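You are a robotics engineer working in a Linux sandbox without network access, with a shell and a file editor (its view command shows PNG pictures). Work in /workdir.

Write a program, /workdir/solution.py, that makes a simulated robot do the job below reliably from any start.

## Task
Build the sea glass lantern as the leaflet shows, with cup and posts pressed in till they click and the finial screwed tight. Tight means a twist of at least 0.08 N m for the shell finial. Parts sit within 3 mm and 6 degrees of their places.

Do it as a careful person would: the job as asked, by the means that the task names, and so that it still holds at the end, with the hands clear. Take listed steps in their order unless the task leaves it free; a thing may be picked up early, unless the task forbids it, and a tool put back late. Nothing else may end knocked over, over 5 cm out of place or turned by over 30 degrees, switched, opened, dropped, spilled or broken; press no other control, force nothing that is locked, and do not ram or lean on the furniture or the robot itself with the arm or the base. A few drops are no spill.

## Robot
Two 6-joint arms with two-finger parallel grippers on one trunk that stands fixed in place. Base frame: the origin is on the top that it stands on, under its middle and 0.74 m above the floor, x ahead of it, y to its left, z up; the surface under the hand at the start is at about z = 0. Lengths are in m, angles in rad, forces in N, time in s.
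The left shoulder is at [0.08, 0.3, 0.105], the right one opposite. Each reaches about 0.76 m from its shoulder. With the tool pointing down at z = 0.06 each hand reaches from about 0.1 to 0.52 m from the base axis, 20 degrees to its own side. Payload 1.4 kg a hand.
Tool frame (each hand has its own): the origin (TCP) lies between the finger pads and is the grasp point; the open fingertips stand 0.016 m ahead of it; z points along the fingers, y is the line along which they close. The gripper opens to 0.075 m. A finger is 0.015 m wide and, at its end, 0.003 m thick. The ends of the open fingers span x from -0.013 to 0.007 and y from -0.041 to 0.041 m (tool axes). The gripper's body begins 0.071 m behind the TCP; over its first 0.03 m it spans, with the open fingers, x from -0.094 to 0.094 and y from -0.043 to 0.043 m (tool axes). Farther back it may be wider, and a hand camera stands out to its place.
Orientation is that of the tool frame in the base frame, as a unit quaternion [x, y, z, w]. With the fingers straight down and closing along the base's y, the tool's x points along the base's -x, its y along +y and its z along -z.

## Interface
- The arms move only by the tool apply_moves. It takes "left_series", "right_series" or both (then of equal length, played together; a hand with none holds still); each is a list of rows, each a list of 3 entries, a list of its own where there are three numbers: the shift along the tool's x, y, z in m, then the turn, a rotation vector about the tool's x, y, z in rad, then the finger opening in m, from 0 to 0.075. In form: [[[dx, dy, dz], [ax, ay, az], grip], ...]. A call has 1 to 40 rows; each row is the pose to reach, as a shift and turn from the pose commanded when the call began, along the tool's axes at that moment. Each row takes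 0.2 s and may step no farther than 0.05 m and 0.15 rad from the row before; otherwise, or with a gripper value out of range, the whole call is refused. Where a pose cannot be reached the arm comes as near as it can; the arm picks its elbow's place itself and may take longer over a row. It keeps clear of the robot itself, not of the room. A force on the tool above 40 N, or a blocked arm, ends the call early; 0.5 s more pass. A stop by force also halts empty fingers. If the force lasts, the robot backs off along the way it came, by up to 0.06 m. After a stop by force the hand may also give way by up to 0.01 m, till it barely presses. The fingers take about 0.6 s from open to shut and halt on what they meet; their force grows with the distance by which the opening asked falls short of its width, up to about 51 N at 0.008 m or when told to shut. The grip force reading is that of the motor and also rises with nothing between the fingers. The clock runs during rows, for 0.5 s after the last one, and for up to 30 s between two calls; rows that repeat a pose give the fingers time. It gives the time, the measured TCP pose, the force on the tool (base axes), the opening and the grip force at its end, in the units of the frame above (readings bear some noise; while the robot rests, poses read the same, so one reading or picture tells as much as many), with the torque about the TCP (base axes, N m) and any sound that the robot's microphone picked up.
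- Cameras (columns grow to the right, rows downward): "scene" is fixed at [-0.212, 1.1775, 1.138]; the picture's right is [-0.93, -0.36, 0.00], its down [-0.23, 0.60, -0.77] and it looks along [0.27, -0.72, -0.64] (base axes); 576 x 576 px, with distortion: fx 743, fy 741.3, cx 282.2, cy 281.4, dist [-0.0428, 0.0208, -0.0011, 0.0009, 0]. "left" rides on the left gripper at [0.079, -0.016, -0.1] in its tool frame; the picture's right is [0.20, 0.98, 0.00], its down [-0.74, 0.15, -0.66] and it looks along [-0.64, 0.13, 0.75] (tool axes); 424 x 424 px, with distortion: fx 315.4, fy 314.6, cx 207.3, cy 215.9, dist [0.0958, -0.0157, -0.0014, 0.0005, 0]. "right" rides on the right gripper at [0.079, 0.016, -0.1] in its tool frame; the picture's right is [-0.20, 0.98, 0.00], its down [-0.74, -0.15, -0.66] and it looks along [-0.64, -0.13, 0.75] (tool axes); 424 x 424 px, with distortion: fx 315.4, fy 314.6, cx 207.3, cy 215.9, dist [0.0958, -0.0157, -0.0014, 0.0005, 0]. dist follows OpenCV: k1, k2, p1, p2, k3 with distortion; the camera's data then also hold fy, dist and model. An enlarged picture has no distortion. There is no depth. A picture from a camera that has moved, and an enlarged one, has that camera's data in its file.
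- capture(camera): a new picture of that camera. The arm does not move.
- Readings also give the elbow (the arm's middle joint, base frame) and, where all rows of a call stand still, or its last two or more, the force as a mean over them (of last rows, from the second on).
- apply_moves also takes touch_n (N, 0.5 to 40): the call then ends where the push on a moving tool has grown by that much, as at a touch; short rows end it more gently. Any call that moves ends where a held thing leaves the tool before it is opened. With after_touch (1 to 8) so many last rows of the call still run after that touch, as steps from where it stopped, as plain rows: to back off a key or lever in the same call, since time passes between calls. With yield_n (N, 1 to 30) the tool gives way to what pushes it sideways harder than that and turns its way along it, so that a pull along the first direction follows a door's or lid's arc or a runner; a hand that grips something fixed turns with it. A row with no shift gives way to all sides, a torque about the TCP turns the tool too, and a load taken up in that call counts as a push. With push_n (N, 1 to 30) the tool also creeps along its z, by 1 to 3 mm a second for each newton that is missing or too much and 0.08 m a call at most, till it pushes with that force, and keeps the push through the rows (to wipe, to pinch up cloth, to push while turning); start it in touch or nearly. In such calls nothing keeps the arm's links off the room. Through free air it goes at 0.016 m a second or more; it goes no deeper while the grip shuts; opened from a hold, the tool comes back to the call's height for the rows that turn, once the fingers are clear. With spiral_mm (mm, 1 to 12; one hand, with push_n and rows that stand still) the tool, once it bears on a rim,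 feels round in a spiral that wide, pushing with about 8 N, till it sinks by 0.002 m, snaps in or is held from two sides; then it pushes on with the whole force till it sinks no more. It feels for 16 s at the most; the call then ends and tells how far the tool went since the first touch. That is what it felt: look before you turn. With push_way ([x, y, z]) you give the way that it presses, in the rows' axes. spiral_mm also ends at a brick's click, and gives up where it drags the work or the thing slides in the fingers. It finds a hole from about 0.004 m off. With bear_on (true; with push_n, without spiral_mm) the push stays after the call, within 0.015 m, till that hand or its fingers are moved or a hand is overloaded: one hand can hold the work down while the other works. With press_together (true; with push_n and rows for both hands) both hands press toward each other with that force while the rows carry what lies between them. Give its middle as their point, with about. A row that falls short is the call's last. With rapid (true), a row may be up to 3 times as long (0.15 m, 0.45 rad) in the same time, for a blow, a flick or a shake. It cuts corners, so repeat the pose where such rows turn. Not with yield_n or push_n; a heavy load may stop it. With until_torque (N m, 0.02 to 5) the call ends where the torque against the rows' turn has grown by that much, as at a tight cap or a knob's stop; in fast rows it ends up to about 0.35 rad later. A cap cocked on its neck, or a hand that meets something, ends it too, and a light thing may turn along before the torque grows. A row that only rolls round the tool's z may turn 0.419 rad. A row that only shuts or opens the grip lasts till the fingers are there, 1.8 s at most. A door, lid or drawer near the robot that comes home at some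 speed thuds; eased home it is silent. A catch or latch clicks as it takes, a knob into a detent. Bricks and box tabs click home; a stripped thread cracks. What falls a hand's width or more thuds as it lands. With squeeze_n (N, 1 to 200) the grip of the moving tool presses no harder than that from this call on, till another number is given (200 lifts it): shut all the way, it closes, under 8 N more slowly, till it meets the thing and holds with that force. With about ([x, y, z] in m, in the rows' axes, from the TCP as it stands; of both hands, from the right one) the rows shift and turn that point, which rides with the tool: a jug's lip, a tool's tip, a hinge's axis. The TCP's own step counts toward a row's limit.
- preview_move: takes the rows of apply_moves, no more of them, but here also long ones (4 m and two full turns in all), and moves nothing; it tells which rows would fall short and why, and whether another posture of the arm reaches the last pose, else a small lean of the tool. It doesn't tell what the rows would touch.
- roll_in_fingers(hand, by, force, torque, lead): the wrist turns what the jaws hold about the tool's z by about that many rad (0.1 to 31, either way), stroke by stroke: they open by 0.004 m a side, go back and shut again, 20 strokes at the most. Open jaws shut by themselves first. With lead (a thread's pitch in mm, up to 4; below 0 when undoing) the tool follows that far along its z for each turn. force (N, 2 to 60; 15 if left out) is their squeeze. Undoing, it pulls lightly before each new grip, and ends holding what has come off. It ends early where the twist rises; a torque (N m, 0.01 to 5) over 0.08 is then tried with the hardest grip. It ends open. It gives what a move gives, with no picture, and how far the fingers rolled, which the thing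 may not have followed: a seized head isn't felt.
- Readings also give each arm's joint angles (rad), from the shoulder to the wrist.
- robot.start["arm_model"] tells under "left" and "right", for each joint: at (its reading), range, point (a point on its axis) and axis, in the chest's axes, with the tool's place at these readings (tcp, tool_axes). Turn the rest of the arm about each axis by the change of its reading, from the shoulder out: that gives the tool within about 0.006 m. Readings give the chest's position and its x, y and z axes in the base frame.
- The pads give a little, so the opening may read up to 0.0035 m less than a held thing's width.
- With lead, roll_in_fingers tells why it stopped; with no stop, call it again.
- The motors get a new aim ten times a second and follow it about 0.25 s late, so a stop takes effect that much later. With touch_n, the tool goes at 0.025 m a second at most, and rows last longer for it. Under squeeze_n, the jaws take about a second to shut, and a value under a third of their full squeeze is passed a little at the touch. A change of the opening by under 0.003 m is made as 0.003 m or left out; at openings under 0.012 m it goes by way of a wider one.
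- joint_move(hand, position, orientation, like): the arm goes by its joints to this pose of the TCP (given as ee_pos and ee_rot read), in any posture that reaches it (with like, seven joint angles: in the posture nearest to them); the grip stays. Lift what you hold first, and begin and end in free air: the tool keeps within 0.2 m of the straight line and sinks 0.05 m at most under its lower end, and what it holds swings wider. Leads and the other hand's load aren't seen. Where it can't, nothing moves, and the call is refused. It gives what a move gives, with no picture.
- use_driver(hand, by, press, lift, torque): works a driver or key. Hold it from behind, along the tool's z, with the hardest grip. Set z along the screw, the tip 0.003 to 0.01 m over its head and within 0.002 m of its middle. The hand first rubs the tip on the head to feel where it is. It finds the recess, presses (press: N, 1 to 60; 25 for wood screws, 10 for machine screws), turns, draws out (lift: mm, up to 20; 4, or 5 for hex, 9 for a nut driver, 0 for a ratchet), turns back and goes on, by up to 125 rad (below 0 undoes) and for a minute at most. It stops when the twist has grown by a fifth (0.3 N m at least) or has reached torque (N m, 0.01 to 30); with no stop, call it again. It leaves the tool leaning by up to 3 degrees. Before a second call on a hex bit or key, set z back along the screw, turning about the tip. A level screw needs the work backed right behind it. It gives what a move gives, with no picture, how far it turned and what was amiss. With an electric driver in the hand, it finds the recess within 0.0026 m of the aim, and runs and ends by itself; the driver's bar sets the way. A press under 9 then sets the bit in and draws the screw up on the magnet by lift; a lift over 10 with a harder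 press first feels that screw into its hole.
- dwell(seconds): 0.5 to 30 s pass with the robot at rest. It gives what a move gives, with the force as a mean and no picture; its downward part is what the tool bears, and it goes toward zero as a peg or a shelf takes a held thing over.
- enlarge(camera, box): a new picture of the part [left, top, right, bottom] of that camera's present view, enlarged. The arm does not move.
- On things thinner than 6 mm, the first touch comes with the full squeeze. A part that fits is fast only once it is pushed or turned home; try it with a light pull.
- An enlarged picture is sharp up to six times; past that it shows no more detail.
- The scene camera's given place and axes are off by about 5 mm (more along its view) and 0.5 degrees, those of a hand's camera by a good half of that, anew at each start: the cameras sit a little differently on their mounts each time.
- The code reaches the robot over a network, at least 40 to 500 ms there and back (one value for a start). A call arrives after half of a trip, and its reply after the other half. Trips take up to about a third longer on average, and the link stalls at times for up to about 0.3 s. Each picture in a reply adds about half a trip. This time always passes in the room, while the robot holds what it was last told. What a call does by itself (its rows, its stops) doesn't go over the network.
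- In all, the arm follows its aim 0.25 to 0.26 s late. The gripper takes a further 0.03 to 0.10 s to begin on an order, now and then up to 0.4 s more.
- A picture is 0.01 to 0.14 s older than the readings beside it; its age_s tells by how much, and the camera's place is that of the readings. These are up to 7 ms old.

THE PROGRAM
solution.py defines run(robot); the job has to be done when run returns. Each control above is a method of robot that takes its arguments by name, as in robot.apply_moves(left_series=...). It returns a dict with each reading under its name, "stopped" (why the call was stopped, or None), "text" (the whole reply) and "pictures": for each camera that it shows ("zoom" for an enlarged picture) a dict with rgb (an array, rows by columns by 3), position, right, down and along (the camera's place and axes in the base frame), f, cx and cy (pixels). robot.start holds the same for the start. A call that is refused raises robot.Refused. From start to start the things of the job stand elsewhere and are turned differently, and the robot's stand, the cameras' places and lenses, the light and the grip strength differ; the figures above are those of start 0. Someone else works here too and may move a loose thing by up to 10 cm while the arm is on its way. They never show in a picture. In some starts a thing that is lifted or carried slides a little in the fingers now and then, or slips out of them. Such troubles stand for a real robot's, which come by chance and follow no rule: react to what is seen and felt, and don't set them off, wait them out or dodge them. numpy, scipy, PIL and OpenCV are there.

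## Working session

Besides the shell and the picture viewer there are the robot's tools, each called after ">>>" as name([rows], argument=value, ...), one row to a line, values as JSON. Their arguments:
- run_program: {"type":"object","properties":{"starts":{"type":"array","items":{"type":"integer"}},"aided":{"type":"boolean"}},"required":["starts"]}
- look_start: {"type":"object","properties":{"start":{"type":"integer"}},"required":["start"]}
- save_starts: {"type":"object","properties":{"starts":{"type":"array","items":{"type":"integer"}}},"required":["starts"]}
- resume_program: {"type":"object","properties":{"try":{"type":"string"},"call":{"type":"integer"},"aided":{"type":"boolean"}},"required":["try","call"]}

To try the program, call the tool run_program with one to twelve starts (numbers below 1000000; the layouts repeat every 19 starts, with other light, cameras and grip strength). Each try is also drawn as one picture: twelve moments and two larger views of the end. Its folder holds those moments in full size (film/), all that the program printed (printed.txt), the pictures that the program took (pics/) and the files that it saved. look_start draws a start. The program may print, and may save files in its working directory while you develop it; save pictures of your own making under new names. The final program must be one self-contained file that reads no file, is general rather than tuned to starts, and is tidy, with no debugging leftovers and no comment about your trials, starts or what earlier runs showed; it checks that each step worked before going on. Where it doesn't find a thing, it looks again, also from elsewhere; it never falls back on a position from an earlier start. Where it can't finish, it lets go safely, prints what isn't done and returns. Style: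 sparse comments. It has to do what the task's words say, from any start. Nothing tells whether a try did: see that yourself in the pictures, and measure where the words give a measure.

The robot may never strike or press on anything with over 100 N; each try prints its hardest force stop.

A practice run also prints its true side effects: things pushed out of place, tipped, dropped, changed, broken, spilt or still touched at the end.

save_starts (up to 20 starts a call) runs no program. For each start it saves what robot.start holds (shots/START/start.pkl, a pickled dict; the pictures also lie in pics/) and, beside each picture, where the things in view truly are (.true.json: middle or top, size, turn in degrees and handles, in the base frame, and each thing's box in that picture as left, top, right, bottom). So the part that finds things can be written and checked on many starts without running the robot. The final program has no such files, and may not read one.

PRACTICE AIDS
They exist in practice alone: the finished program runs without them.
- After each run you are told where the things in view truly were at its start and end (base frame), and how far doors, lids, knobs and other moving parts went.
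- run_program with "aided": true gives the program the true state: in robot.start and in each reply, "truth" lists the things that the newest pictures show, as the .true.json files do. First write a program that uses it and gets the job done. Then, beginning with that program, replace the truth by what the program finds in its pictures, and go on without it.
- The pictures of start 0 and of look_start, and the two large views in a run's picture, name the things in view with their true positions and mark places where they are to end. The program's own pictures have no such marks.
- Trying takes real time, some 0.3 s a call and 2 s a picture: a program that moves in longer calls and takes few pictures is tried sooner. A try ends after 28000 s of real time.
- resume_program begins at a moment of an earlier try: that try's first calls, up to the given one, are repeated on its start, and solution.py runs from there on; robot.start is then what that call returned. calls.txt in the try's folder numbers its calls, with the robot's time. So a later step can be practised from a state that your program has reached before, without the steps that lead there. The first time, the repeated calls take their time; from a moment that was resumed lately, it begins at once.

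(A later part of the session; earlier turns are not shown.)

```bash
cd /workdir && cat sv.py && python3 sv.py 034_start81 4 400 163-170 && cat src/h_zfind.py src/j_screw.py src/k_job.py
```

```text
import sys,glob
from mont import mont
run=glob.glob('runs/'+sys.argv[1])[0]
idx=[]
for a in sys.argv[4:]:
    if '-' in a: x,y=a.split('-'); idx+=range(int(x),int(y)+1)
    else: idx.append(int(a))
import cv2,os
mont([cv2.imread(f'{run}/s{i:03d}.jpg') for i in idx if os.path.exists(f'{run}/s{i:03d}.jpg')],'pics/v.png',int(sys.argv[2]),int(sys.argv[3]))


# ---------------------------------------------------------------- finding things

LANDMARKS = ('base', 'roof', 'frame', 'pane block', 'post block')
VIEWS = 45
LEANING = spread(0.003, 0.004, 9, 3)
SPOTS = np.array(list(itertools.product(np.arange(0.02, 0.66, 0.04), np.arange(-0.54, 0.45, 0.04), [0.02])))


class Finder(Worker):
    """Searches the table with all cameras."""

    def shown(self, camera, family):
        return self.in_view(camera, np.vstack([apply(self.world.pose(body), body.shape.skin) for body in family]), family).mean()

    def recognise(self, camera, body, spot, wood):
        """Take a close picture of a spot, and keep the body there if its edges and colours show."""
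        world, patch = self.world, PATCHES[body.kind]
        state = world.x.copy(), world.P.copy()
        picture = self.rig.picture(camera, spot[None], body.shape.radius + patch.reach)
        match(world, picture, body, spot)
        family = world.family(body)
        world.last = ('', 0, 0, 0)  # DEBUG
        on_table = spot[2] < patch.height + 0.001
        seen = on_table and observe(world, picture, family, 0.8, 70, each=0.55)
        if not seen and body.grasps and body.kind != 'base':
            world.doubt(body, LEANING, flat_pose(*apply(world.pose(body), body.shape.middle)))
            seen = observe(world, picture, family, 0.8, 70)
        shown = len(tints_of(world, picture, family)) / sum(len(member.shape.skin) for member in family)
        tint = tints_of(world, picture, family if body.kind in RACKS else [body])
        share = likeness(tint - wood, patch.colours).mean() if len(tint) else 0
        good = seen and shown > (0.5 if body.kind == 'leaflet' else 0.35) and (share > 0.25 or (body.lost_at is not None and body.kind in RACKS))
        note('   candidate', picture.number, camera, body.kind.replace(' ', '_'), '%.3f %.3f' % tuple(apply(world.pose(body), body.shape.middle)[:2]), '%.2f n %d s %.0f' % world.last[1:], 'colour %.2f shown %.2f' % (share, shown), good)  # DEBUG
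        sketch(world, picture, family, '%s %s' % (body.kind, good))  # DEBUG
        if not good:
            world.x, world.P = state
            world.forget(body)
        body.checked = bool(good) and body.kind == 'leaflet'
        return good

    def check(self, picture, body):
        """Fit a thing on the table to a picture, or to a closer one. Forget it if it is not there."""
        world, camera, family = self.world, picture.camera, self.world.family(body)
        seen = observe(world, picture, family, 0.8, 110, each=0.55) if body.kind in LANDMARKS else None
        if seen is not None:  # DEBUG
            note('   see', picture.number, picture.camera, '%s %.2f n%d s%.0f' % world.last, 'OK' if seen else 'NO')  # DEBUG
        clear = self.shown(camera, family) > 0.72 and not any(body in self.bearers(part) for part in world.missing())
        if clear and (seen is False or (seen is None and camera != 'scene' and not body.checked)):
            picture = self.rig.picture(camera, self.corners(family), 0.03)
            seen = observe(world, picture, family, 0.72, 40, each=0.5)
            note('   closer', picture.number, picture.camera, '%s %.2f n%d s%.0f' % world.last, 'OK' if seen else 'NO')  # DEBUG
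            sketch(world, picture, family, str(seen))  # DEBUG
            if seen is False and (body.kind not in RACKS or world.children(body)):
                note('   forget', body)  # DEBUG
                world.lose(body)
        if seen:
            body.checked |= clear and camera != 'scene'
            if body.kind == 'candle' and body.checked and tilt_of(world.pose(body)) > 1:
                body.checked = right_way_round(world, picture, body)
            for pane in world.children(body):
                pane.blueness += (tints_of(world, picture, [pane])[:, 1] - WOOD[1] - 0.15).sum()

    def bearers(self, part):
        """The things that a part which has been dropped may have landed on."""
        if not part.grasps or part.lost_at is None or part.kind == 'base':
            return []
        return [thing for kind in ('base', *RACKS) for thing in self.known(kind)
                if np.linalg.norm((self.world.pose(thing)[:3, 3] - part.lost_at)[:2]) < 0.18]

    def ledge(self, bearer):
        """The middle of its top; that of the base is the top of the posts, once they all stand."""
        return self.world.pose(bearer)[:3, 3] + UP * (self.world.height(bearer) if len(self.world.children(bearer)) > 5 else BASE_TOP)

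    def search(self, camera):
        """Take a picture, check the known things in it and look for all that is missing."""
        world, picture = self.world, self.rig.picture(camera)
        for body in world.things():
            if body.parent is None:
                self.check(picture, body)
        edge = table_edge(world, picture)
        note('   edge', picture.number, camera, edge)  # DEBUG
        world.wall = edge or world.wall
        scan = Scan(world, picture) if world.missing() else None
        for body in world.missing():
            spots = list(scan.patches(body.kind, 2))
            if body.lost_at is not None and self.in_view(camera, body.lost_at[None] + 0.01 * UP)[0]:
                spots.append(body.lost_at + PATCHES[body.kind].height * UP)
            spots += [spot for bearer in self.bearers(body) for spot in scan.patches(body.kind, 1, self.ledge(bearer))]
            if any(self.recognise(camera, body, spot, scan.wood) for spot in spots):
                scan.blank_known()
        sketch(world, picture)  # DEBUG

    def calibrate(self, hand, views):
        """Look at the large things from widely different postures, which shows the arm's errors."""
        world, visited = self.world, [self.world.joints(hand)]
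        for k in range(views):
            near = sorted((body for body in world.things() if body.kind in LANDMARKS),
                          key=lambda body: (body.kind != 'base', body.kind in RACKS, np.linalg.norm(world.pose(body)[:3, 3] - FOOT[hand])))
            if not near:
                break
            body = near[k % 3 == 2 and len(near) > 1]

            def sameness(q, eyes):
                return 2 * np.linalg.norm(eyes - world.pose(body)[:3, 3], axis=1) - np.linalg.norm(q[:, None] - visited, axis=2).min(1)

            if self.watch(hand, self.corners([body]), sameness, (0.22, 0.42), (30, 85), but=[body]):
                visited.append(world.joints(hand))
                before = world.pose(hand)  # DEBUG
                self.search(hand)
                note('calibrate', hand, difference(world.pose(hand), before) * 1000)  # DEBUG
        self.park(hand)

    def explore(self, done):
        """Look at doubtful things, and over the table from where things were lost, till done says so."""
        world = self.world
        lost = [body.lost_at for body in world.missing() if body.lost_at is not None]
        distances = np.linalg.norm(SPOTS - (lost[0] if lost else (0.3, -0.1, 0)), axis=1)
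        worth = 1 / (1 + (distances / (0.1 if lost else 0.4)) ** 2)
        close = np.linalg.norm(SPOTS[:, None] - SPOTS, axis=2) < 0.1
        self.search('scene')
        for count in range(VIEWS):
            if done():
                return
            if world.unchecked() and (count % 3 < 2 or not world.missing()):
                family = world.family(self.random.choice(world.unchecked()))
                points = self.corners(family)
            else:
                spots = close[np.argmax(close @ (worth * self.vacant(SPOTS, 0.02)))]
                family, points = (), SPOTS[spots]
                worth[spots] *= 0.4
            middle = points.mean(0)
            nearer = HANDS[int(middle[1] < self.random.normal(0, 0.1))]
            for hand in sorted((nearer, other(nearer)), key=lambda hand: len(world.children(hand))):
                self.park(other(hand))
                if self.watch(hand, points, lambda q, eyes: 0.5 - 0.5 * unit(eyes - middle)[:, 2], (0.3, 0.5), (35, 90), but=family):
                    note('explore', hand, middle, [str(body) for body in world.missing()], [str(body) for body in world.unchecked()])  # DEBUG
                    self.search(hand)
                    worth[self.in_view(hand, SPOTS)] *= 0.6
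                    break
        for body in world.unchecked():
            body.checked = True
        if self.wanted():
            raise NotFound('not found: ' + ', '.join(map(str, self.wanted())))

    def wanted(self):
        return [body for body in self.world.missing() if body.kind != 'leaflet']

    def survey(self):
        world, rig = self.world, self.rig
        for hand in HANDS:
            rig.slide(hand, shifted(world.pose(hand), (-0.04, 0, 0.035)))
            rig.follow(hand, [home(hand)])
        self.explore(lambda: any(body.kind in LANDMARKS for body in world.things()))
        for hand in HANDS:
            self.calibrate(hand, 6)
        self.explore(lambda: not world.missing() + world.unchecked())


# ---------------------------------------------------------------- screwing the finial on

THREAD_START = 0.0062
THREAD_PITCH = 0.001
STROKE_GRASP = pinch(0, math.pi / 4, (0, 0, 0.017)) @ flat_pose(0, 0, -0.008)
STROKE_OPENING = 0.048
# Twice the twist that is asked for, since it is only reckoned from the motors.
TIGHT = 2 * 0.08


class Screwer(Fitter):
    """Turns the finial in strokes about the stud, since the hand cannot point straight down at that height."""

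    def circling(self, hand, seat, tool, turns, rise):
        return self.world.arm(hand).reach(shifted(self.place(seat), rise * UP) @ pose(R=axis_turn(2, turns)) @ tool)

    def longest_stroke(self, hand, finial, seat, tool, rise):
        """The longest clockwise run of turns about the stud that the arm can follow."""
        turns = np.arange(540, -180, -4) * DEGREE
        q, room = self.circling(hand, seat, tool, turns, rise)
        free = room > 0.03
        if free.any():
            free[free] = Room(self.world, hand, STROKE_OPENING, [finial], ()).clearance(q[free]) > 0.002
        runs = [turns[list(run)] for good, run in itertools.groupby(range(len(turns)), free.__getitem__) if good]
        return max(runs, key=len, default=())

    def start_thread(self, finial):
        """Set the finial on the stud, turn it till the thread has it, and let go."""
        world, rig = self.world, self.rig
        seat = self.fetch(finial)
        hand = finial.parent
        for attempt in range(5):
            turns = self.longest_stroke(hand, finial, seat, inverse(world.local(finial)), THREAD_START)
            if len(turns) < 6:
                raise Failed('the arm has no room to turn the finial')
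            seat, turns = Seat(seat.host, seat.local @ flat_pose(0, 0, 0, turns[0])), turns - turns[0]
            self.go(hand, world.arm(hand).solve(self.over(finial, seat, 0.022)),
                    self.circling(hand, seat, inverse(world.local(finial)), turns[::4], 0.0)[0])
            self.sight_in(finial, seat, 0.05)
            if attempt == 1:
                self.call_observer(finial, seat)
            self.aim_at(finial, seat, 0.0003 * attempt)
            for rise in (0.007, 0.003):
                rig.creep(hand, self.over(finial, seat, rise))
            tool = inverse(world.local(finial))
            if self.on_stud(finial, seat) or self.lifts_roof(finial, seat):
                self.make_way(hand, self.circling(hand, seat, tool, turns[::4], 0.0)[0])
                rig.follow(hand, self.circling(hand, seat, tool, turns, 0.0025)[0], 0.7)
                turned = Seat(seat.host, seat.local @ flat_pose(0, 0, 0, turns[-1]))
                if self.on_stud(finial, turned) or self.lifts_roof(finial, turned):
                    rig.creep(hand, self.over(finial, turned, THREAD_START))
                    world.put(finial, inverse(world.pose(self.base)) @ shifted(self.place(turned), THREAD_START * UP),
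                              spread(0.0005, 0.001, 1, 0), self.base)
                    finial.seated = True
                    rig.set_grip(hand, STROKE_OPENING)
                    rig.follow(hand, self.circling(hand, seat, tool, turns[:len(turns) // 2:-1], THREAD_START)[0])
                    return self.withdraw(hand, STROKE_OPENING)
                rig.follow(hand, self.circling(hand, seat, tool, turns[::-1], THREAD_START)[0], 0.7)
            self.lift(hand, 0.018)
        raise Failed('the finial would not go onto its stud')

    def on_stud(self, finial, seat):
        self.world.doubt(finial, SLIDING, np.eye(4))
        with contextlib.suppress(Astray):
            self.sight_in(finial, seat)
            offset = self.offset(finial, seat)
            return offset[2] < THREAD_START + 0.001 and np.linalg.norm(offset[:2]) < 0.002 and np.linalg.norm(offset[3:5]) < 5 * DEGREE
        return False

    def lifts_roof(self, finial, seat):
        """Raise the finial by less than the roof's depth in the frame. If the thread has it, the roof comes along and is set back."""
        world, hand, roof = self.world, finial.parent, seat.host
        lowered, local = self.over(finial, seat, 0.003), world.local(roof)
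        self.rig.creep(hand, self.over(finial, seat, THREAD_START + 0.0055))
        world.doubt(roof, spread(0.001, 0.005, 2, 1))
        with contextlib.suppress(Astray):
            self.sight_in(finial, seat)
        caught = self.offset(finial, seat)[2] < THREAD_START + 0.0025
        note('   lifts roof', caught, self.offset(finial, seat) * 1000)  # DEBUG
        if caught:
            self.rig.creep(hand, lowered)
        world.put(roof, local, seat_play(roof), roof.parent)
        return caught

    def height(self, hand, finial, seat):
        """How far the finial is seen to stand above the roof."""
        self.world.doubt(finial, spread(0.0005, 0.001, 0.5, 0))
        if not any(self.look(camera, self.world.family(self.base), points=self.corners([finial]), margin=0.02)[0] for camera in (hand, 'scene')):
            self.withdraw(hand, STROKE_OPENING)
            raise Astray(finial)
        note('   height', self.offset(finial, seat) * 1000)  # DEBUG
        return self.offset(finial, seat)[2]

    def stroke(self, hand, finial, seat, turns, rise, squeeze, **options):
        """Grip (unless squeeze is 0), turn through the turns and open. Gives the twist at the end, and whether the turn was stopped early."""
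        world, rig = self.world, self.rig
        before = wrap(yaw_of(inverse(self.place(seat)) @ world.pose(hand) @ inverse(STROKE_GRASP)) - turns[0])
        rig.follow(hand, self.circling(hand, seat, STROKE_GRASP, turns[0] + np.linspace(before, 0, 30), rise)[0])
        if squeeze and not 0.023 < rig.set_grip(hand, 0.0, squeeze_n=squeeze) < 0.031:
            self.withdraw(hand, STROKE_OPENING)
            raise Astray(finial)
        cut = rig.follow(hand, self.circling(hand, seat, STROKE_GRASP, turns, rise - 0.0015)[0], **options)
        lever = world.pose(hand)[:3, 3] - self.place(seat)[:3, 3]
        twist = (rig.reply[hand + '_ft_torque'] + np.cross(lever, rig.reply[hand + '_force']))[2]
        note('   stroke', squeeze, 'twist %.2f' % twist, rig.reply[hand + '_ft_torque'], rig.reply[hand + '_force'], rig.reply[hand + '_grasp_force'], cut and cut[:80])  # DEBUG
        rig.set_grip(hand, STROKE_OPENING)
        return twist, bool(cut)

    def screw(self, finial):
        """Screw the finial down, then tighten it with a grip that is just firm enough."""
        world, seat = self.world, Seat(self.known('roof')[0], SEATS['finial'][1][0])
        strokes = {hand: self.longest_stroke(hand, finial, seat, STROKE_GRASP, 0.0) for hand in HANDS}
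        hand, turns = max(strokes.items(), key=lambda item: len(item[1]))
        if len(turns) < 6:
            raise Failed('no arm has room to turn the finial')
        middle, rise, squeeze = turns[len(turns) // 2 - 2:][:4], max(self.offset(finial, seat)[2], 0), 17
        tool = shifted(self.place(seat), rise * UP) @ flat_pose(0, 0, 0, middle[0]) @ STROKE_GRASP
        note('screw', hand, 'stroke %.0f' % (np.ptp(turns) / DEGREE))  # DEBUG
        self.rig.grip[hand] = STROKE_OPENING
        self.go(hand, world.arm(hand).solve(backed_off(tool, 0.05)), self.circling(hand, seat, STROKE_GRASP, turns[::4], 0.0)[0])
        rise = max(self.height(hand, finial, seat), 0)
        self.rig.slide(hand, shifted(self.place(seat), rise * UP) @ flat_pose(0, 0, 0, middle[0]) @ STROKE_GRASP)
        for count in range(int(10 * 2 * math.pi / np.ptp(turns))):
            twist, stopped = self.stroke(hand, finial, seat, turns, rise, 13, until_torque=0.12)
            if stopped or twist > 0.12 or count % 3 == 2:
                rise = max(self.height(hand, finial, seat), 0)
            if rise < 0.0013 and (stopped or twist > 0.12):
                idle, *twists = [self.stroke(hand, finial, seat, middle, rise, grip)[0] for grip in (0, squeeze, squeeze)]
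                if min(twists) - max(idle, 0) > TIGHT:
                    return self.withdraw(hand, STROKE_OPENING)
                squeeze = min(squeeze + 3, 26)
        self.withdraw(hand, STROKE_OPENING)
        raise Failed('the finial did not come tight')


# ---------------------------------------------------------------- the job

TRIES = 6


class Builder(Screwer):
    """Follows the leaflet, and gets back on course when a step goes wrong."""

    def __init__(self, robot):
        super().__init__(robot)
        self.base_placed, self.tight = False, False

    def unplaced(self):
        """The parts that are not yet on the base, in the leaflet's order."""
        world = self.world
        parts = [*world.all('cup'), *world.all('candle'), *world.all('post'), *self.panes, *world.all('frame'), *world.all('roof'), *world.all('finial')]
        return [part for part in parts if not part.seated]

    def let_go(self, body):
        """Lower a held body onto a free part of the table till it rests, and open the fingers."""
        world, rig, hand = self.world, self.rig, body.parent
        T, middle, room = world.pose(hand), apply(world.pose(body), body.shape.middle), Room(world, hand)
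        lowest, height = min(self.corners([body])[:, 2].min(), apply(T, (0, 0, 0.02))[2]), room.floor + 0.025
        tools = np.array([flat_pose(*spot[:2], 0, yaw) @ flat_pose(*-middle[:2], height - lowest) @ T
                          for spot in self.free_spots(body) for yaw in (0, 0.5, -0.5, 1, -1)]).reshape(-1, 4, 4)
        q, reach = world.arm(hand).reach(tools)
        for posture, tool in zip(q[reach > 0.05], tools[reach > 0.05]):
            if body.kind != 'base' and room.clearance(posture)[0] > 0.01:
                with contextlib.suppress(NoWay):
                    self.go(hand, posture)
                    for depth in np.arange(0.01, height + 0.02, 0.01):
                        self.slide_in_reach(hand, shifted(tool, -depth * UP), 0.2)
                        if world.pose(hand)[2, 3] > tool[2, 3] - depth + 0.005:
                            break
                    rig.relax(hand)
                    break
        world.lose(body)
        self.withdraw(hand, HANDLING[body.kind].opening)

    def inspect(self, body, host):
        """See from two places whether a body is on its host as believed."""
        world, verdicts, eyes = self.world, [], []
        points = self.corners([body])
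        middle = points.mean(0)

        def cost(q, places):
            return 3 * np.linalg.norm(places - middle, axis=1) + sum(2 * (unit(places - middle) @ unit(eye - middle)) for eye in eyes)

        for hand in sorted(HANDS, key=lambda hand: np.linalg.norm(FOOT[hand] - middle)) * 2:
            if len(verdicts) < 2 and self.watch(hand, points, cost, (0.22, 0.4), (30, 80), but=[body]):
                eyes.append(world.pose(world.cameras[hand])[:3, 3])
                picture = self.rig.picture(hand, points, 0.05)
                if self.see(picture, [member for member in world.family(host) if member is not body]) is False:
                    verdicts.append((False, False))
                else:
                    verdicts.append((True, observe(world, picture, [body], 0.7, 40)))
                sketch(world, picture, text=str(verdicts[-1]))  # DEBUG
        note('   inspect', body, verdicts)  # DEBUG
        if verdicts and not any(host_seen for host_seen, _ in verdicts):
            world.lose(host)
            return True
        return any(seen for _, seen in verdicts)

    def berths(self, body):
        """Free seats and rack slots that a part could have dropped into, each with what bears it."""
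        world = self.world
        places = [(self.base, place) for place in seats_on_base(body.kind)] if body.kind in SEATS and body in self.unplaced()[:1] else []
        places += [(world.all(rack)[0], place) for rack, (kind, slots) in RACKS.items() if kind == body.kind for place in slots]
        return [(host, place) for host, place in places if host.anchor is not None and
                all(np.linalg.norm(world.local(part)[:3, 3] - place[:3, 3]) > 0.01 for part in world.children(host) if part is not body)]

    def recover(self, body):
        """See what has become of a thing that was not where it should be."""
        world, holder = self.world, body.parent
        note('RECOVER', body, holder, world.pose(body)[:3, 3])  # DEBUG
        if holder in HANDS and self.rig.holds(holder, body):
            self.let_go(body)
        elif holder in HANDS:
            world.lose(body)
            self.withdraw(holder, HANDLING[body.kind].opening)
            for host, place in self.berths(body):
                if body.anchor is None and np.linalg.norm((world.pose(host) @ place)[:2, 3] - body.lost_at[:2]) < 0.02:
                    world.put(body, place, 2 * seat_play(body), host)
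                    if not self.inspect(body, host):
                        world.forget(body)
                    elif host is self.base:
                        body.seated = body.kind not in CLICKING and self.sits(body)
        elif holder is None:
            world.lose(body)
        else:
            world.doubt(body, 2 * seat_play(body))
            if not self.inspect(body, holder):
                world.lose(body)
            elif body.seated and body.kind != 'finial':
                body.seated = self.sits(body)

    def persist(self, step):
        """Try a step till it works, finding again what goes astray."""
        world, lost = self.world, None
        for tries_left in range(TRIES, -1, -1):
            try:
                if lost:
                    self.recover(lost)
                if self.wanted():
                    self.base_placed &= self.base.anchor is not None
                    self.explore(lambda: not self.wanted() + world.unchecked())
                return step()
            except (Failed, self.rig.robot.Refused) as trouble:
                note('TROUBLE', trouble)  # DEBUG
                checkpoint(self, 'trouble%d' % self.rig.robot.calls)  # DEBUG
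                lost = getattr(trouble, 'body', None)
                if not tries_left or isinstance(trouble, NotFound):
                    raise

    def next_step(self):
        world, part = self.world, (self.unplaced() or [None])[0]
        if not self.base_placed and not any(post.seated for post in world.all('post')):
            if part.parent in HANDS:
                self.relay(part, world.pose(self.known(SEATS[part.kind][0])[0]) @ self.free_seats(part))
            self.place_base()
            self.base_placed = True
        if part is None:
            self.screw(world.all('finial')[0])
            self.tight = True
        elif part.kind == 'finial':
            self.start_thread(part)
        else:
            self.seat(part)

    def build(self):
        self.survey()
        checkpoint(self, 'survey')  # DEBUG
        while not self.tight:
            self.persist(self.next_step)
            checkpoint(self, 'left%d' % len(self.unplaced()))  # DEBUG

    def finish(self):
        """Leave the hands empty and clear of the work."""
        for hand in HANDS:
                for body in self.world.children(hand):
                    self.let_go(body)
                self.park(hand)


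def run(robot):
    robot = Counted(robot)  # DEBUG
    builder = Builder(robot)
    try:
        builder.build()
    except Exception as trouble:
        note(__import__('traceback').format_exc())  # DEBUG
        left = [str(part) for part in builder.unplaced()] + ['tightening the finial']
        print(f'Stopped, as {trouble}. Not done: {", ".join(left)}.')
    builder.finish()
    if builder.base.anchor is not None:  # DEBUG
        builder.rig.picture('scene', builder.corners(builder.world.family(builder.base)), 0.03)  # DEBUG
    checkpoint(builder, 'end')  # DEBUG
    save_calls()  # DEBUG
```

View /workdir/pics/v.png

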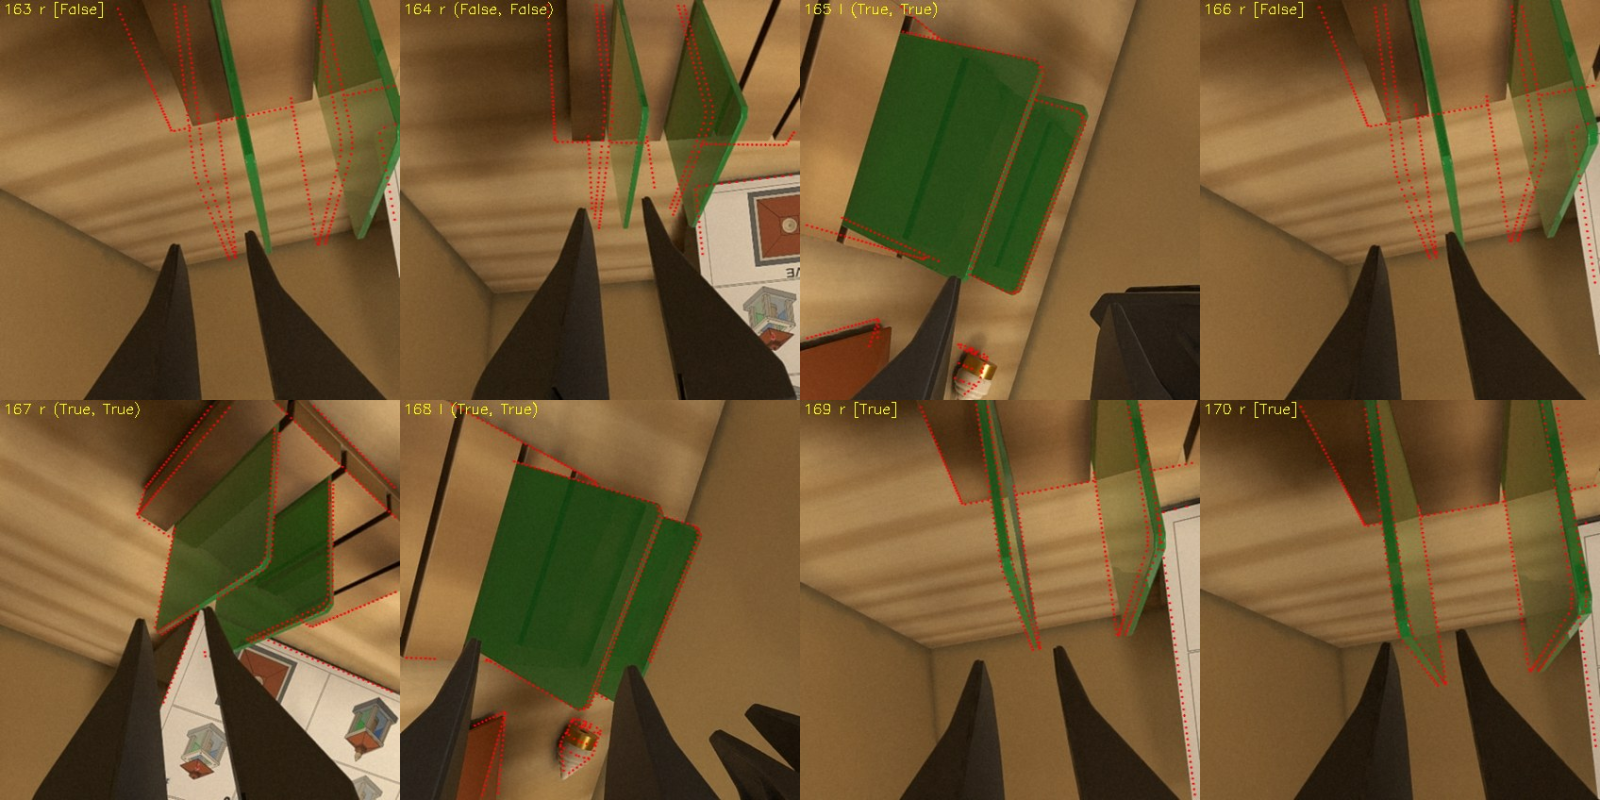

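```bash
cd /workdir && sed -n 330,404p runs/034_start81/log.txt | cut -c1-200; ls runs/034_start81 | grep -v "^s[0-9]" 
```

```text
 569    down to 8.0 [-0.63 -0.21  7.3  -2.25 -0.49 -1.66] [1.0, -0.9, 2.3]
 571    down to 4.0 [ 0.04 -0.47  1.57 -2.49  2.96 -4.15] [-0.4, -1.8, 2.3]
 574    down to 0.0 [ 0.62 -0.59  1.19 -2.52 -0.4   1.64] [1.1, -1.4, 3.7]
 579    call 190 left  None heard: snap
 579    press 10 [0.9, 0.8, 13.7] True
 582    seated [-0.49 -0.43  0.   -0.69 -1.95 -0.72] [0.9, 0.5, 3.7]
 586    see 139 left base 0.98 n576 s3 OK
 586    see 139 left post 0.98 n401 s0 OK
 587    see 140 scene base 0.97 n1187 s2 OK
 587    see 140 scene post 0.96 n474 s0 OK
 587    verify [ 0.05 -0.41  1.06 -4.93 -3.83  7.72]
 587 CHECKPOINT left8 call 334
 587 take post left tilt 20 [-0.01 -0.13  2.03  0.9  -0.03 -0.1 ] 
 591    see 141 left post block 0.94 n405 s2 OK
 593    see 142 left post block 0.94 n464 s1 OK
 596    miss [ 0.73  0.2   1.04 -3.5   4.91  1.97] gap 19.1 49.6
 599    hover [-1.01  0.62  0.96  1.23 -0.1  -0.24] tilt 20
 605    see 143 left base 0.91 n211 s2 OK
 605    see 143 left post 0.93 n275 s1 OK
 605    sight left [True, True] [ 0.41  1.15 33.3  -9.87 -6.43 -0.91] +-0.56
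 610    see 144 left base 0.98 n91 s2 OK
 610    see 144 left post 0.99 n284 s7 OK
 610    sight left [True, True] [-0.64  0.51 16.93 -1.69 -1.74  1.64] +-0.27
 620    aimed [ 0.26  0.28 15.    2.49 -0.87 -0.6 ]
 622    down to 12.0 [ 0.6  -1.53 15.25 -6.84 -4.21 -3.02] [3.5, -4.9, 2.3]
 624    down to 8.0 [-0.64 -0.61 10.03 -3.67  0.57 -1.51] [4.5, -6.2, 2.3]
 627    down to 4.0 [ 0.2  -0.03  3.03 -0.57 -1.55  2.32] [2.5, -3.5, 1.9]
 629    down to 0.0 [-0.12 -0.65  2.95 -6.1  -2.4   1.05] [2.4, -3.7, 3.9]
 634    call 213 left  None heard: snap
 634    press 10 [-0.4, 1.5, 12.3] True
 638    seated [-0.46 -0.24  1.05 -3.2  -2.88 -3.93] [2.6, -4.4, 5.2]
 642    see 145 left base 0.98 n536 s1 OK
 642    see 145 left post 0.98 n404 s0 OK
 643    see 146 scene base 0.97 n1657 s3 OK
 643    see 146 scene post 0.96 n402 s0 OK
 643    verify [-0.27  0.29  1.25 -0.94 -1.98  3.39]
 643 CHECKPOINT left7 call 363
 643 take pane right tilt 26 [-0.06  0.    2.01  0.7  -0.04 -0.09] 
 646    see 147 right pane block 0.99 n511 s11 OK
 648    see 148 right pane block 0.97 n545 s5 OK
 652    miss [-0.18 -0.07  0.25 -0.89  2.01  2.44] gap 2.2 49.7
 655    hover [ 0.82 -0.09  1.49  1.36 -0.2  -0.47] tilt 26
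 666    see 149 right base 0.96 n294 s5 OK
 666    see 149 right pane 0.99 n125 s0 OK
 666    sight right [True, True] [ -3.57   0.7  127.9   -5.12  22.97  -0.1 ] +-1.52
 668    see 150 scene base 0.74 n790 s1 OK
 668    see 150 scene pane 1.00 n219 s7 OK
 668    sight scene [True, True] [ -3.76   0.62 128.7   -3.6   19.88  -7.51] +-0.29
 674    see 151 right base 0.99 n334 s4 OK
 674    see 151 right pane 0.99 n182 s4 OK
 674    sight right [True, True] [  0.02  -0.81 113.6   -7.07   2.67   9.47] +-0.40
 676    see 152 scene base 0.73 n863 s0 OK
 676    see 152 scene pane 0.96 n249 s3 OK
 676    sight scene [True, True] [ -0.24  -0.85 113.95  -6.69   0.64   6.74] +-0.21
 679    aimed [ -0.14   0.58 112.67   4.32  -2.09   4.36]
 681    down to 108.0 [ -0.47   0.08 108.7    3.13   1.84  -2.01] [0.4, 1.9, 2.0]
 683    down to 103.0 [  0.36  -0.08 102.02  -2.78   2.73   0.48] [2.3, 1.4, 2.7]
 685    down to 98.0 [-0.27  0.77 98.   -3.44 -0.16  3.95] [1.8, 1.6, 2.1]
 687    down to 93.0 [-0.57  0.23 92.57  7.44 -4.61  1.74] [0.8, 2.2, 0.9]
 689    down to 88.0 [ 0.11 -0.59 88.52 -0.64 -1.94 -3.02] [-0.6, 0.5, 0.5]
 693    down to 66.4 [-1.   -0.09 65.86 -5.73  2.98  1.96] [2.9, 1.6, 1.9]
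 697    down to 44.3 [-0.35 -0.51 44.37 -0.56  3.5   0.55] [2.0, 1.9, 1.7]
 701    down to 22.1 [-0.2  -0.7  22.85 -5.83  0.39  1.17] [1.4, 0.8, 0.7]
 705    down to 0.0 [-0.94  0.2   0.97  0.06 -0.77 -0.64] [0.4, 0.7, 3.1]
 708    seated [-0.73  0.2   0.78  2.15  1.63 -1.39] [-0.8, 1.0, 5.7]
 712    see 153 right base 0.94 n892 s7 OK
 712    see 153 right pane 0.99 n74 s0 OK
 713    see 154 scene base 0.76 n1417 s10 OK
 713    see 154 scene pane 0.99 n115 s0 OK
 713    verify [-0.23 -0.13  0.38 -3.07  1.65  0.1 ]
 713 CHECKPOINT left6 call 394
 713 take pane right tilt 31 [ 0.08 -0.02  2.06  0.6  -0.12 -0.21] 
 715    see 155 right pane block 0.98 n267 s2 OK
 718    see 156 right pane block 0.98 n288 s0 OK
 721    miss [-0.67 -0.03  0.52 -0.37  3.06  1.82] gap 2.2 50.4
calls.pkl
calls.txt
ck_end.pkl
ck_left1.pkl
ck_left10.pkl
ck_left11.pkl
ck_left12.pkl
ck_left2.pkl
ck_left3.pkl
ck_left4.pkl
ck_left5.pkl
ck_left6.pkl
ck_left7.pkl
ck_left8.pkl
ck_left9.pkl
ck_trouble141.pkl
ck_trouble190.pkl
ck_trouble426.pkl
ck_trouble432.pkl
ck_trouble468.pkl
ck_trouble545.pkl
film
film.png
log.txt
pics
printed.txt
solution.py
```

```bash
cd /workdir && cat src/f_rig.py && cat t_calls.py && sed -n 1,5p runs/034_start81/calls.txt && grep -n "" runs/034_start81/calls.txt | sed -n 240,275p | cut -c1-200
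```

```text
# ---------------------------------------------------------------- driving the robot

OPEN = 0.075
STIFFNESS = np.array([80.0, 80.0, 80.0, 10.0, 10.0, 10.0])
FRICTION_LAG = np.array([0.0045, 0.007, 0.008, 0.0065, 0.0065, 0.0055])


class Rig:
    """Moves the arms in true joint angles and keeps the world up to date."""

    def __init__(self, robot):
        self.robot, self.world, self.reply = robot, World(robot.start), robot.start
        self.aim = dict(self.world.q)
        self.grip = {hand: OPEN for hand in HANDS}
        self.bias = {hand: np.zeros(6) for hand in HANDS}
        self.lenses = {camera: Picture(camera, data) for camera, data in robot.start['pictures'].items()}
        self.clicked, self.adrift = False, {hand: False for hand in HANDS}

    def send(self, hand, aims, grips=None, **options):
        """Command these joint readings, a row each. Gives why the call was stopped, or None."""
        arm, grips = AS_READ[hand], [self.grip[hand]] * len(aims) if grips is None else grips
        rows, last = [], self.aim[hand]
        for aim, grip in zip(aims, grips):
            step = difference(arm.forward(aim), arm.forward(last))
            parts = int(max(np.linalg.norm(step[:3]) / 0.042, np.linalg.norm(step[3:]) / 0.13)) + 1
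            rows += [(part, grip) for part in np.linspace(last, aim, parts + 1)[1:]]
            last = aim
        for first in range(0, len(rows), 40):
            chunk = rows[first:first + 40]
            steps = inverse(arm.forward(self.aim[hand])) @ arm.forward([aim for aim, _ in chunk])
            series = [[T[:3, 3].tolist(), turn_vector(T[:3, :3]).tolist(), float(grip)] for T, (_, grip) in zip(steps, chunk)]
            self.reply = self.robot.apply_moves(**{hand + '_series': series}, **options)
            cut = self.reply['stopped'] or ('out of reach' if 'out of reach' in self.reply['text'] else None)
            q = joint_reading(self.reply, hand)
            way = [aim - chunk[-1][0] + q for aim, _ in chunk] if len(chunk) > 6 and not cut else ()
            self.world.note_joints(hand, q, way)
            self.world.note_joints(other(hand), joint_reading(self.reply, other(hand)))
            self.world.gap = {h: self.reply[h + '_finger_gap'] for h in HANDS}
            self.aim[hand], self.grip[hand] = chunk[-1]
            for halted in HANDS if self.reply['stopped'] else [hand] if cut else []:
                self.aim[halted], self.adrift[halted] = self.world.q[halted], True
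            self.clicked |= 'click' in self.reply['text'] or 'snap' in self.reply['text']
            trace_call(self, hand, cut, options)  # DEBUG
            for body in self.world.children(hand):
                if self.grip[hand] == 0 and not self.holds(hand, body):
                    raise Astray(body)
            if cut:
                return cut
        return None

    def holds(self, hand, body):
        width = HANDLING[body.kind].width
        return max(width - 0.006, 0.0008) < self.world.gap[hand] < width + 0.006 and 'left the tool' not in (self.reply.get('stopped') or '')

    def follow(self, hand, path, pace=1.0, **options):
        """Go smoothly along true joint angles, leading each joint by the lag that its friction causes."""
        path = np.asarray(path) - self.world.joint_errors(hand, path)
        path = np.vstack([self.world.q[hand]] + [joint_line(a, b)[1:] for a, b in zip([self.world.q[hand], *path], path)])
        tools = AS_READ[hand].forward(path)
        turns = np.linalg.norm(np.diff(tools[:, :3, :3], axis=0), axis=(1, 2)) / math.sqrt(2)
        lengths = np.max([np.linalg.norm(np.diff(tools[:, :3, 3], axis=0), axis=1) / 0.04, turns / 0.12,
                          np.abs(np.diff(path, axis=0)).max(1) / 0.15], 0) / pace
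        reached = np.r_[0, np.cumsum(lengths + 1e-9)]
        speeds = np.arange(1, int(reached[-1]) + 4)
        speeds = np.minimum(np.minimum(speeds, speeds[::-1]), 3.0)
        rows = np.array([np.interp(np.cumsum(speeds) / speeds.sum() * reached[-1], reached, joint) for joint in path.T]).T
        lead, aims = self.aim[hand] - self.world.q[hand] - self.bias[hand], []
        for before, row in zip([path[0], *rows], rows):
            lead = np.clip(lead + 4 * (row - before), -FRICTION_LAG, FRICTION_LAG)
            aims.append(row + lead * (1 + PLAY / FRICTION_LAG) + self.bias[hand])
        cut = self.send(hand, aims + aims[-1:], **options)
        if not cut and reached[-1] * pace > 3:
            self.bias[hand] += 0.25 * np.clip(self.aim[hand] - self.world.q[hand] - lead - self.bias[hand], -0.008, 0.008)
        return cut

    def travel(self, hand, q, pace=1.0, skip=()):
        """Go to a posture by a free way."""
        path = Room(self.world, hand, skip=skip).path(self.world.joints(hand), q)
        cut = self.follow(hand, path[1:], pace)
        if self.adrift[hand] and not cut:
            self.anchor(hand)
        return cut

    def anchor(self, hand):
        """After a stop, or a row that fell short, the commanded pose is known only roughly; a move by the joints sets it again."""
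        T, angles = AS_READ[hand].forward(self.aim[hand]), self.reply[hand + '_joint angles']
        try:
            self.reply = self.robot.joint_move(hand=hand, position=T[:3, 3].tolist(), like=angles,
                                               orientation=Rotation.from_matrix(T[:3, :3]).as_quat().tolist())
        except self.robot.Refused:
            return
        self.adrift[hand] = False
        self.world.note_joints(hand, joint_reading(self.reply, hand))
        note('   anchored', (self.aim[hand] - self.world.q[hand]) * 1000)  # DEBUG

    def slide(self, hand, T, pace=0.4, **options):
        """Move the tool in a straight line."""
        here = self.world.pose(hand)
        step = difference(T, here)
        count = int(max(np.linalg.norm(step[:3]) / 0.01, np.linalg.norm(step[3:]) / 0.05)) + 2
        return self.follow(hand, self.world.arm(hand).solve(line(here, T, count)[1:]), pace, **options)

    def creep(self, hand, T):
        """A short move by the readings. A joint that goes on the same way keeps the lead that it has."""
        world = self.world
        miss = world.arm(hand).solve(T) - world.joints(hand)
        way = np.sign(miss)
        lead = np.clip((self.aim[hand] - world.q[hand] - self.bias[hand]) * way, FRICTION_LAG, 3 * FRICTION_LAG)
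        aim = world.q[hand] + miss + way * (lead + PLAY) + world.play[hand] + self.bias[hand]
        aim = np.where(np.abs(miss) > 0.0012, aim, self.aim[hand])
        return self.send(hand, [(aim + self.aim[hand]) / 2, aim, aim])

    def nudge(self, hand, T, centre=(0, 0, 0), within=0.0006, tries=7):
        """Correct small misses of the tool pose; they count at the centre, given in the tool's frame."""
        for count in range(tries):
            if np.linalg.norm((apply(T, centre) - apply(self.world.pose(hand), centre)) * (1, 1, 0.3)) < within + 0.0001 * count:
                return
            self.creep(hand, T)

    def lean(self, hand, rest, point, start, end):
        """From the aim rest, push straight down at a point with a force that goes from start to end."""
        give = -self.world.arm(hand).jacobian(self.world.joints(hand), point)[2] / STIFFNESS
        forces = np.r_[np.linspace(start, end, int(abs(end - start) / 4) + 2)[1:], end]
        return self.send(hand, rest + give * forces[:, None])

    def relax(self, hand):
        self.send(hand, np.linspace(self.aim[hand], self.world.q[hand] + self.bias[hand], 4)[1:])

    def set_grip(self, hand, opening, **options):
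        self.send(hand, [self.aim[hand]] * 2, [opening] * 2, **options)
        return self.world.gap[hand]

    def picture(self, camera, points=None, margin=0.01):
        """A new picture: the whole view, or an enlargement that just holds the points."""
        lens, data = self.lenses[camera], None
        if points is not None:
            eye = self.world.pose(self.world.cameras[camera])
            pixels = np.clip(lens.pixels(eye, points), 0, lens.size - 1)
            pad = margin * lens.f / np.linalg.norm(np.mean(points, 0) - eye[:3, 3])
            half = max(np.ptp(pixels, axis=0).max() / 2 + pad, lens.size[0] / 12)
            if half < 0.42 * lens.size[0]:
                middle = np.clip((pixels.min(0) + pixels.max(0)) / 2, half, lens.size - half)
                data = self.robot.enlarge(camera=camera, box=np.r_[middle - half, middle + half].tolist())['pictures']['zoom']
        if data is None:
            data = self.robot.capture(camera=camera)['pictures'][camera]
        picture = Picture(camera, data)
        trace_picture(self, picture, data)  # DEBUG
        return picture
import sys
exec(open('lib.py').read())
np.set_printoptions(precision=1,suppress=True,linewidth=170)
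C=pickle.load(open(glob.glob('runs/'+sys.argv[1])[0]+'/calls.pkl','rb'))
for i in range(int(sys.argv[2]),min(int(sys.argv[3])+1,len(C)+1)):
    c=C[i-1]; h=c['hand']; T=AS_READ[h].forward(c['q'])
    print(i,h[0],'t%.0f'%c['clock'],T[:3,3]*1000,'lag',difference(AS_READ[h].forward(c['aim']),T)*1000,'F',np.array(c['F']),'M',np.array(c['M'])*10,'gap %.1f'%(c['gap']*1000),c['options'] or '')
1 2.2 s apply_moves
2 5.2 s apply_moves
3 7.6 s apply_moves
4 10.6 s apply_moves
5 11.1 s capture
240:240 492.2 s apply_moves
241:241 493.8 s apply_moves
242:242 495.3 s apply_moves
243:243 496.8 s apply_moves
244:244 498.4 s apply_moves
245:245 499.9 s apply_moves
246:246 501.5 s apply_moves
247:247 503.0 s apply_moves
248:248 504.6 s apply_moves
249:249 507.3 s apply_moves
250:250 507.7 s enlarge
251:251 508.6 s enlarge
252:252 513.1 s apply_moves
253:253 513.5 s enlarge
254:254 516.0 s apply_moves
255:255 516.4 s enlarge
256:256 519.0 s apply_moves
257:257 520.5 s apply_moves
258:258 523.0 s apply_moves
259:259 526.5 s apply_moves
260:260 527.0 s enlarge
261:261 527.8 s enlarge
262:262 530.1 s apply_moves
263:263 531.7 s apply_moves
264:264 532.1 s enlarge
265:265 532.9 s enlarge
266:266 534.8 s apply_moves
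267:267 536.3 s apply_moves
268:268 537.9 s apply_moves
269:269 539.4 s apply_moves
270:270 541.0 s apply_moves
271:271 542.5 s apply_moves
272:272 544.1 s apply_moves
273:273 545.8 s apply_moves
274:274 547.3 s apply_moves
275:275 549.5 s apply_moves
```

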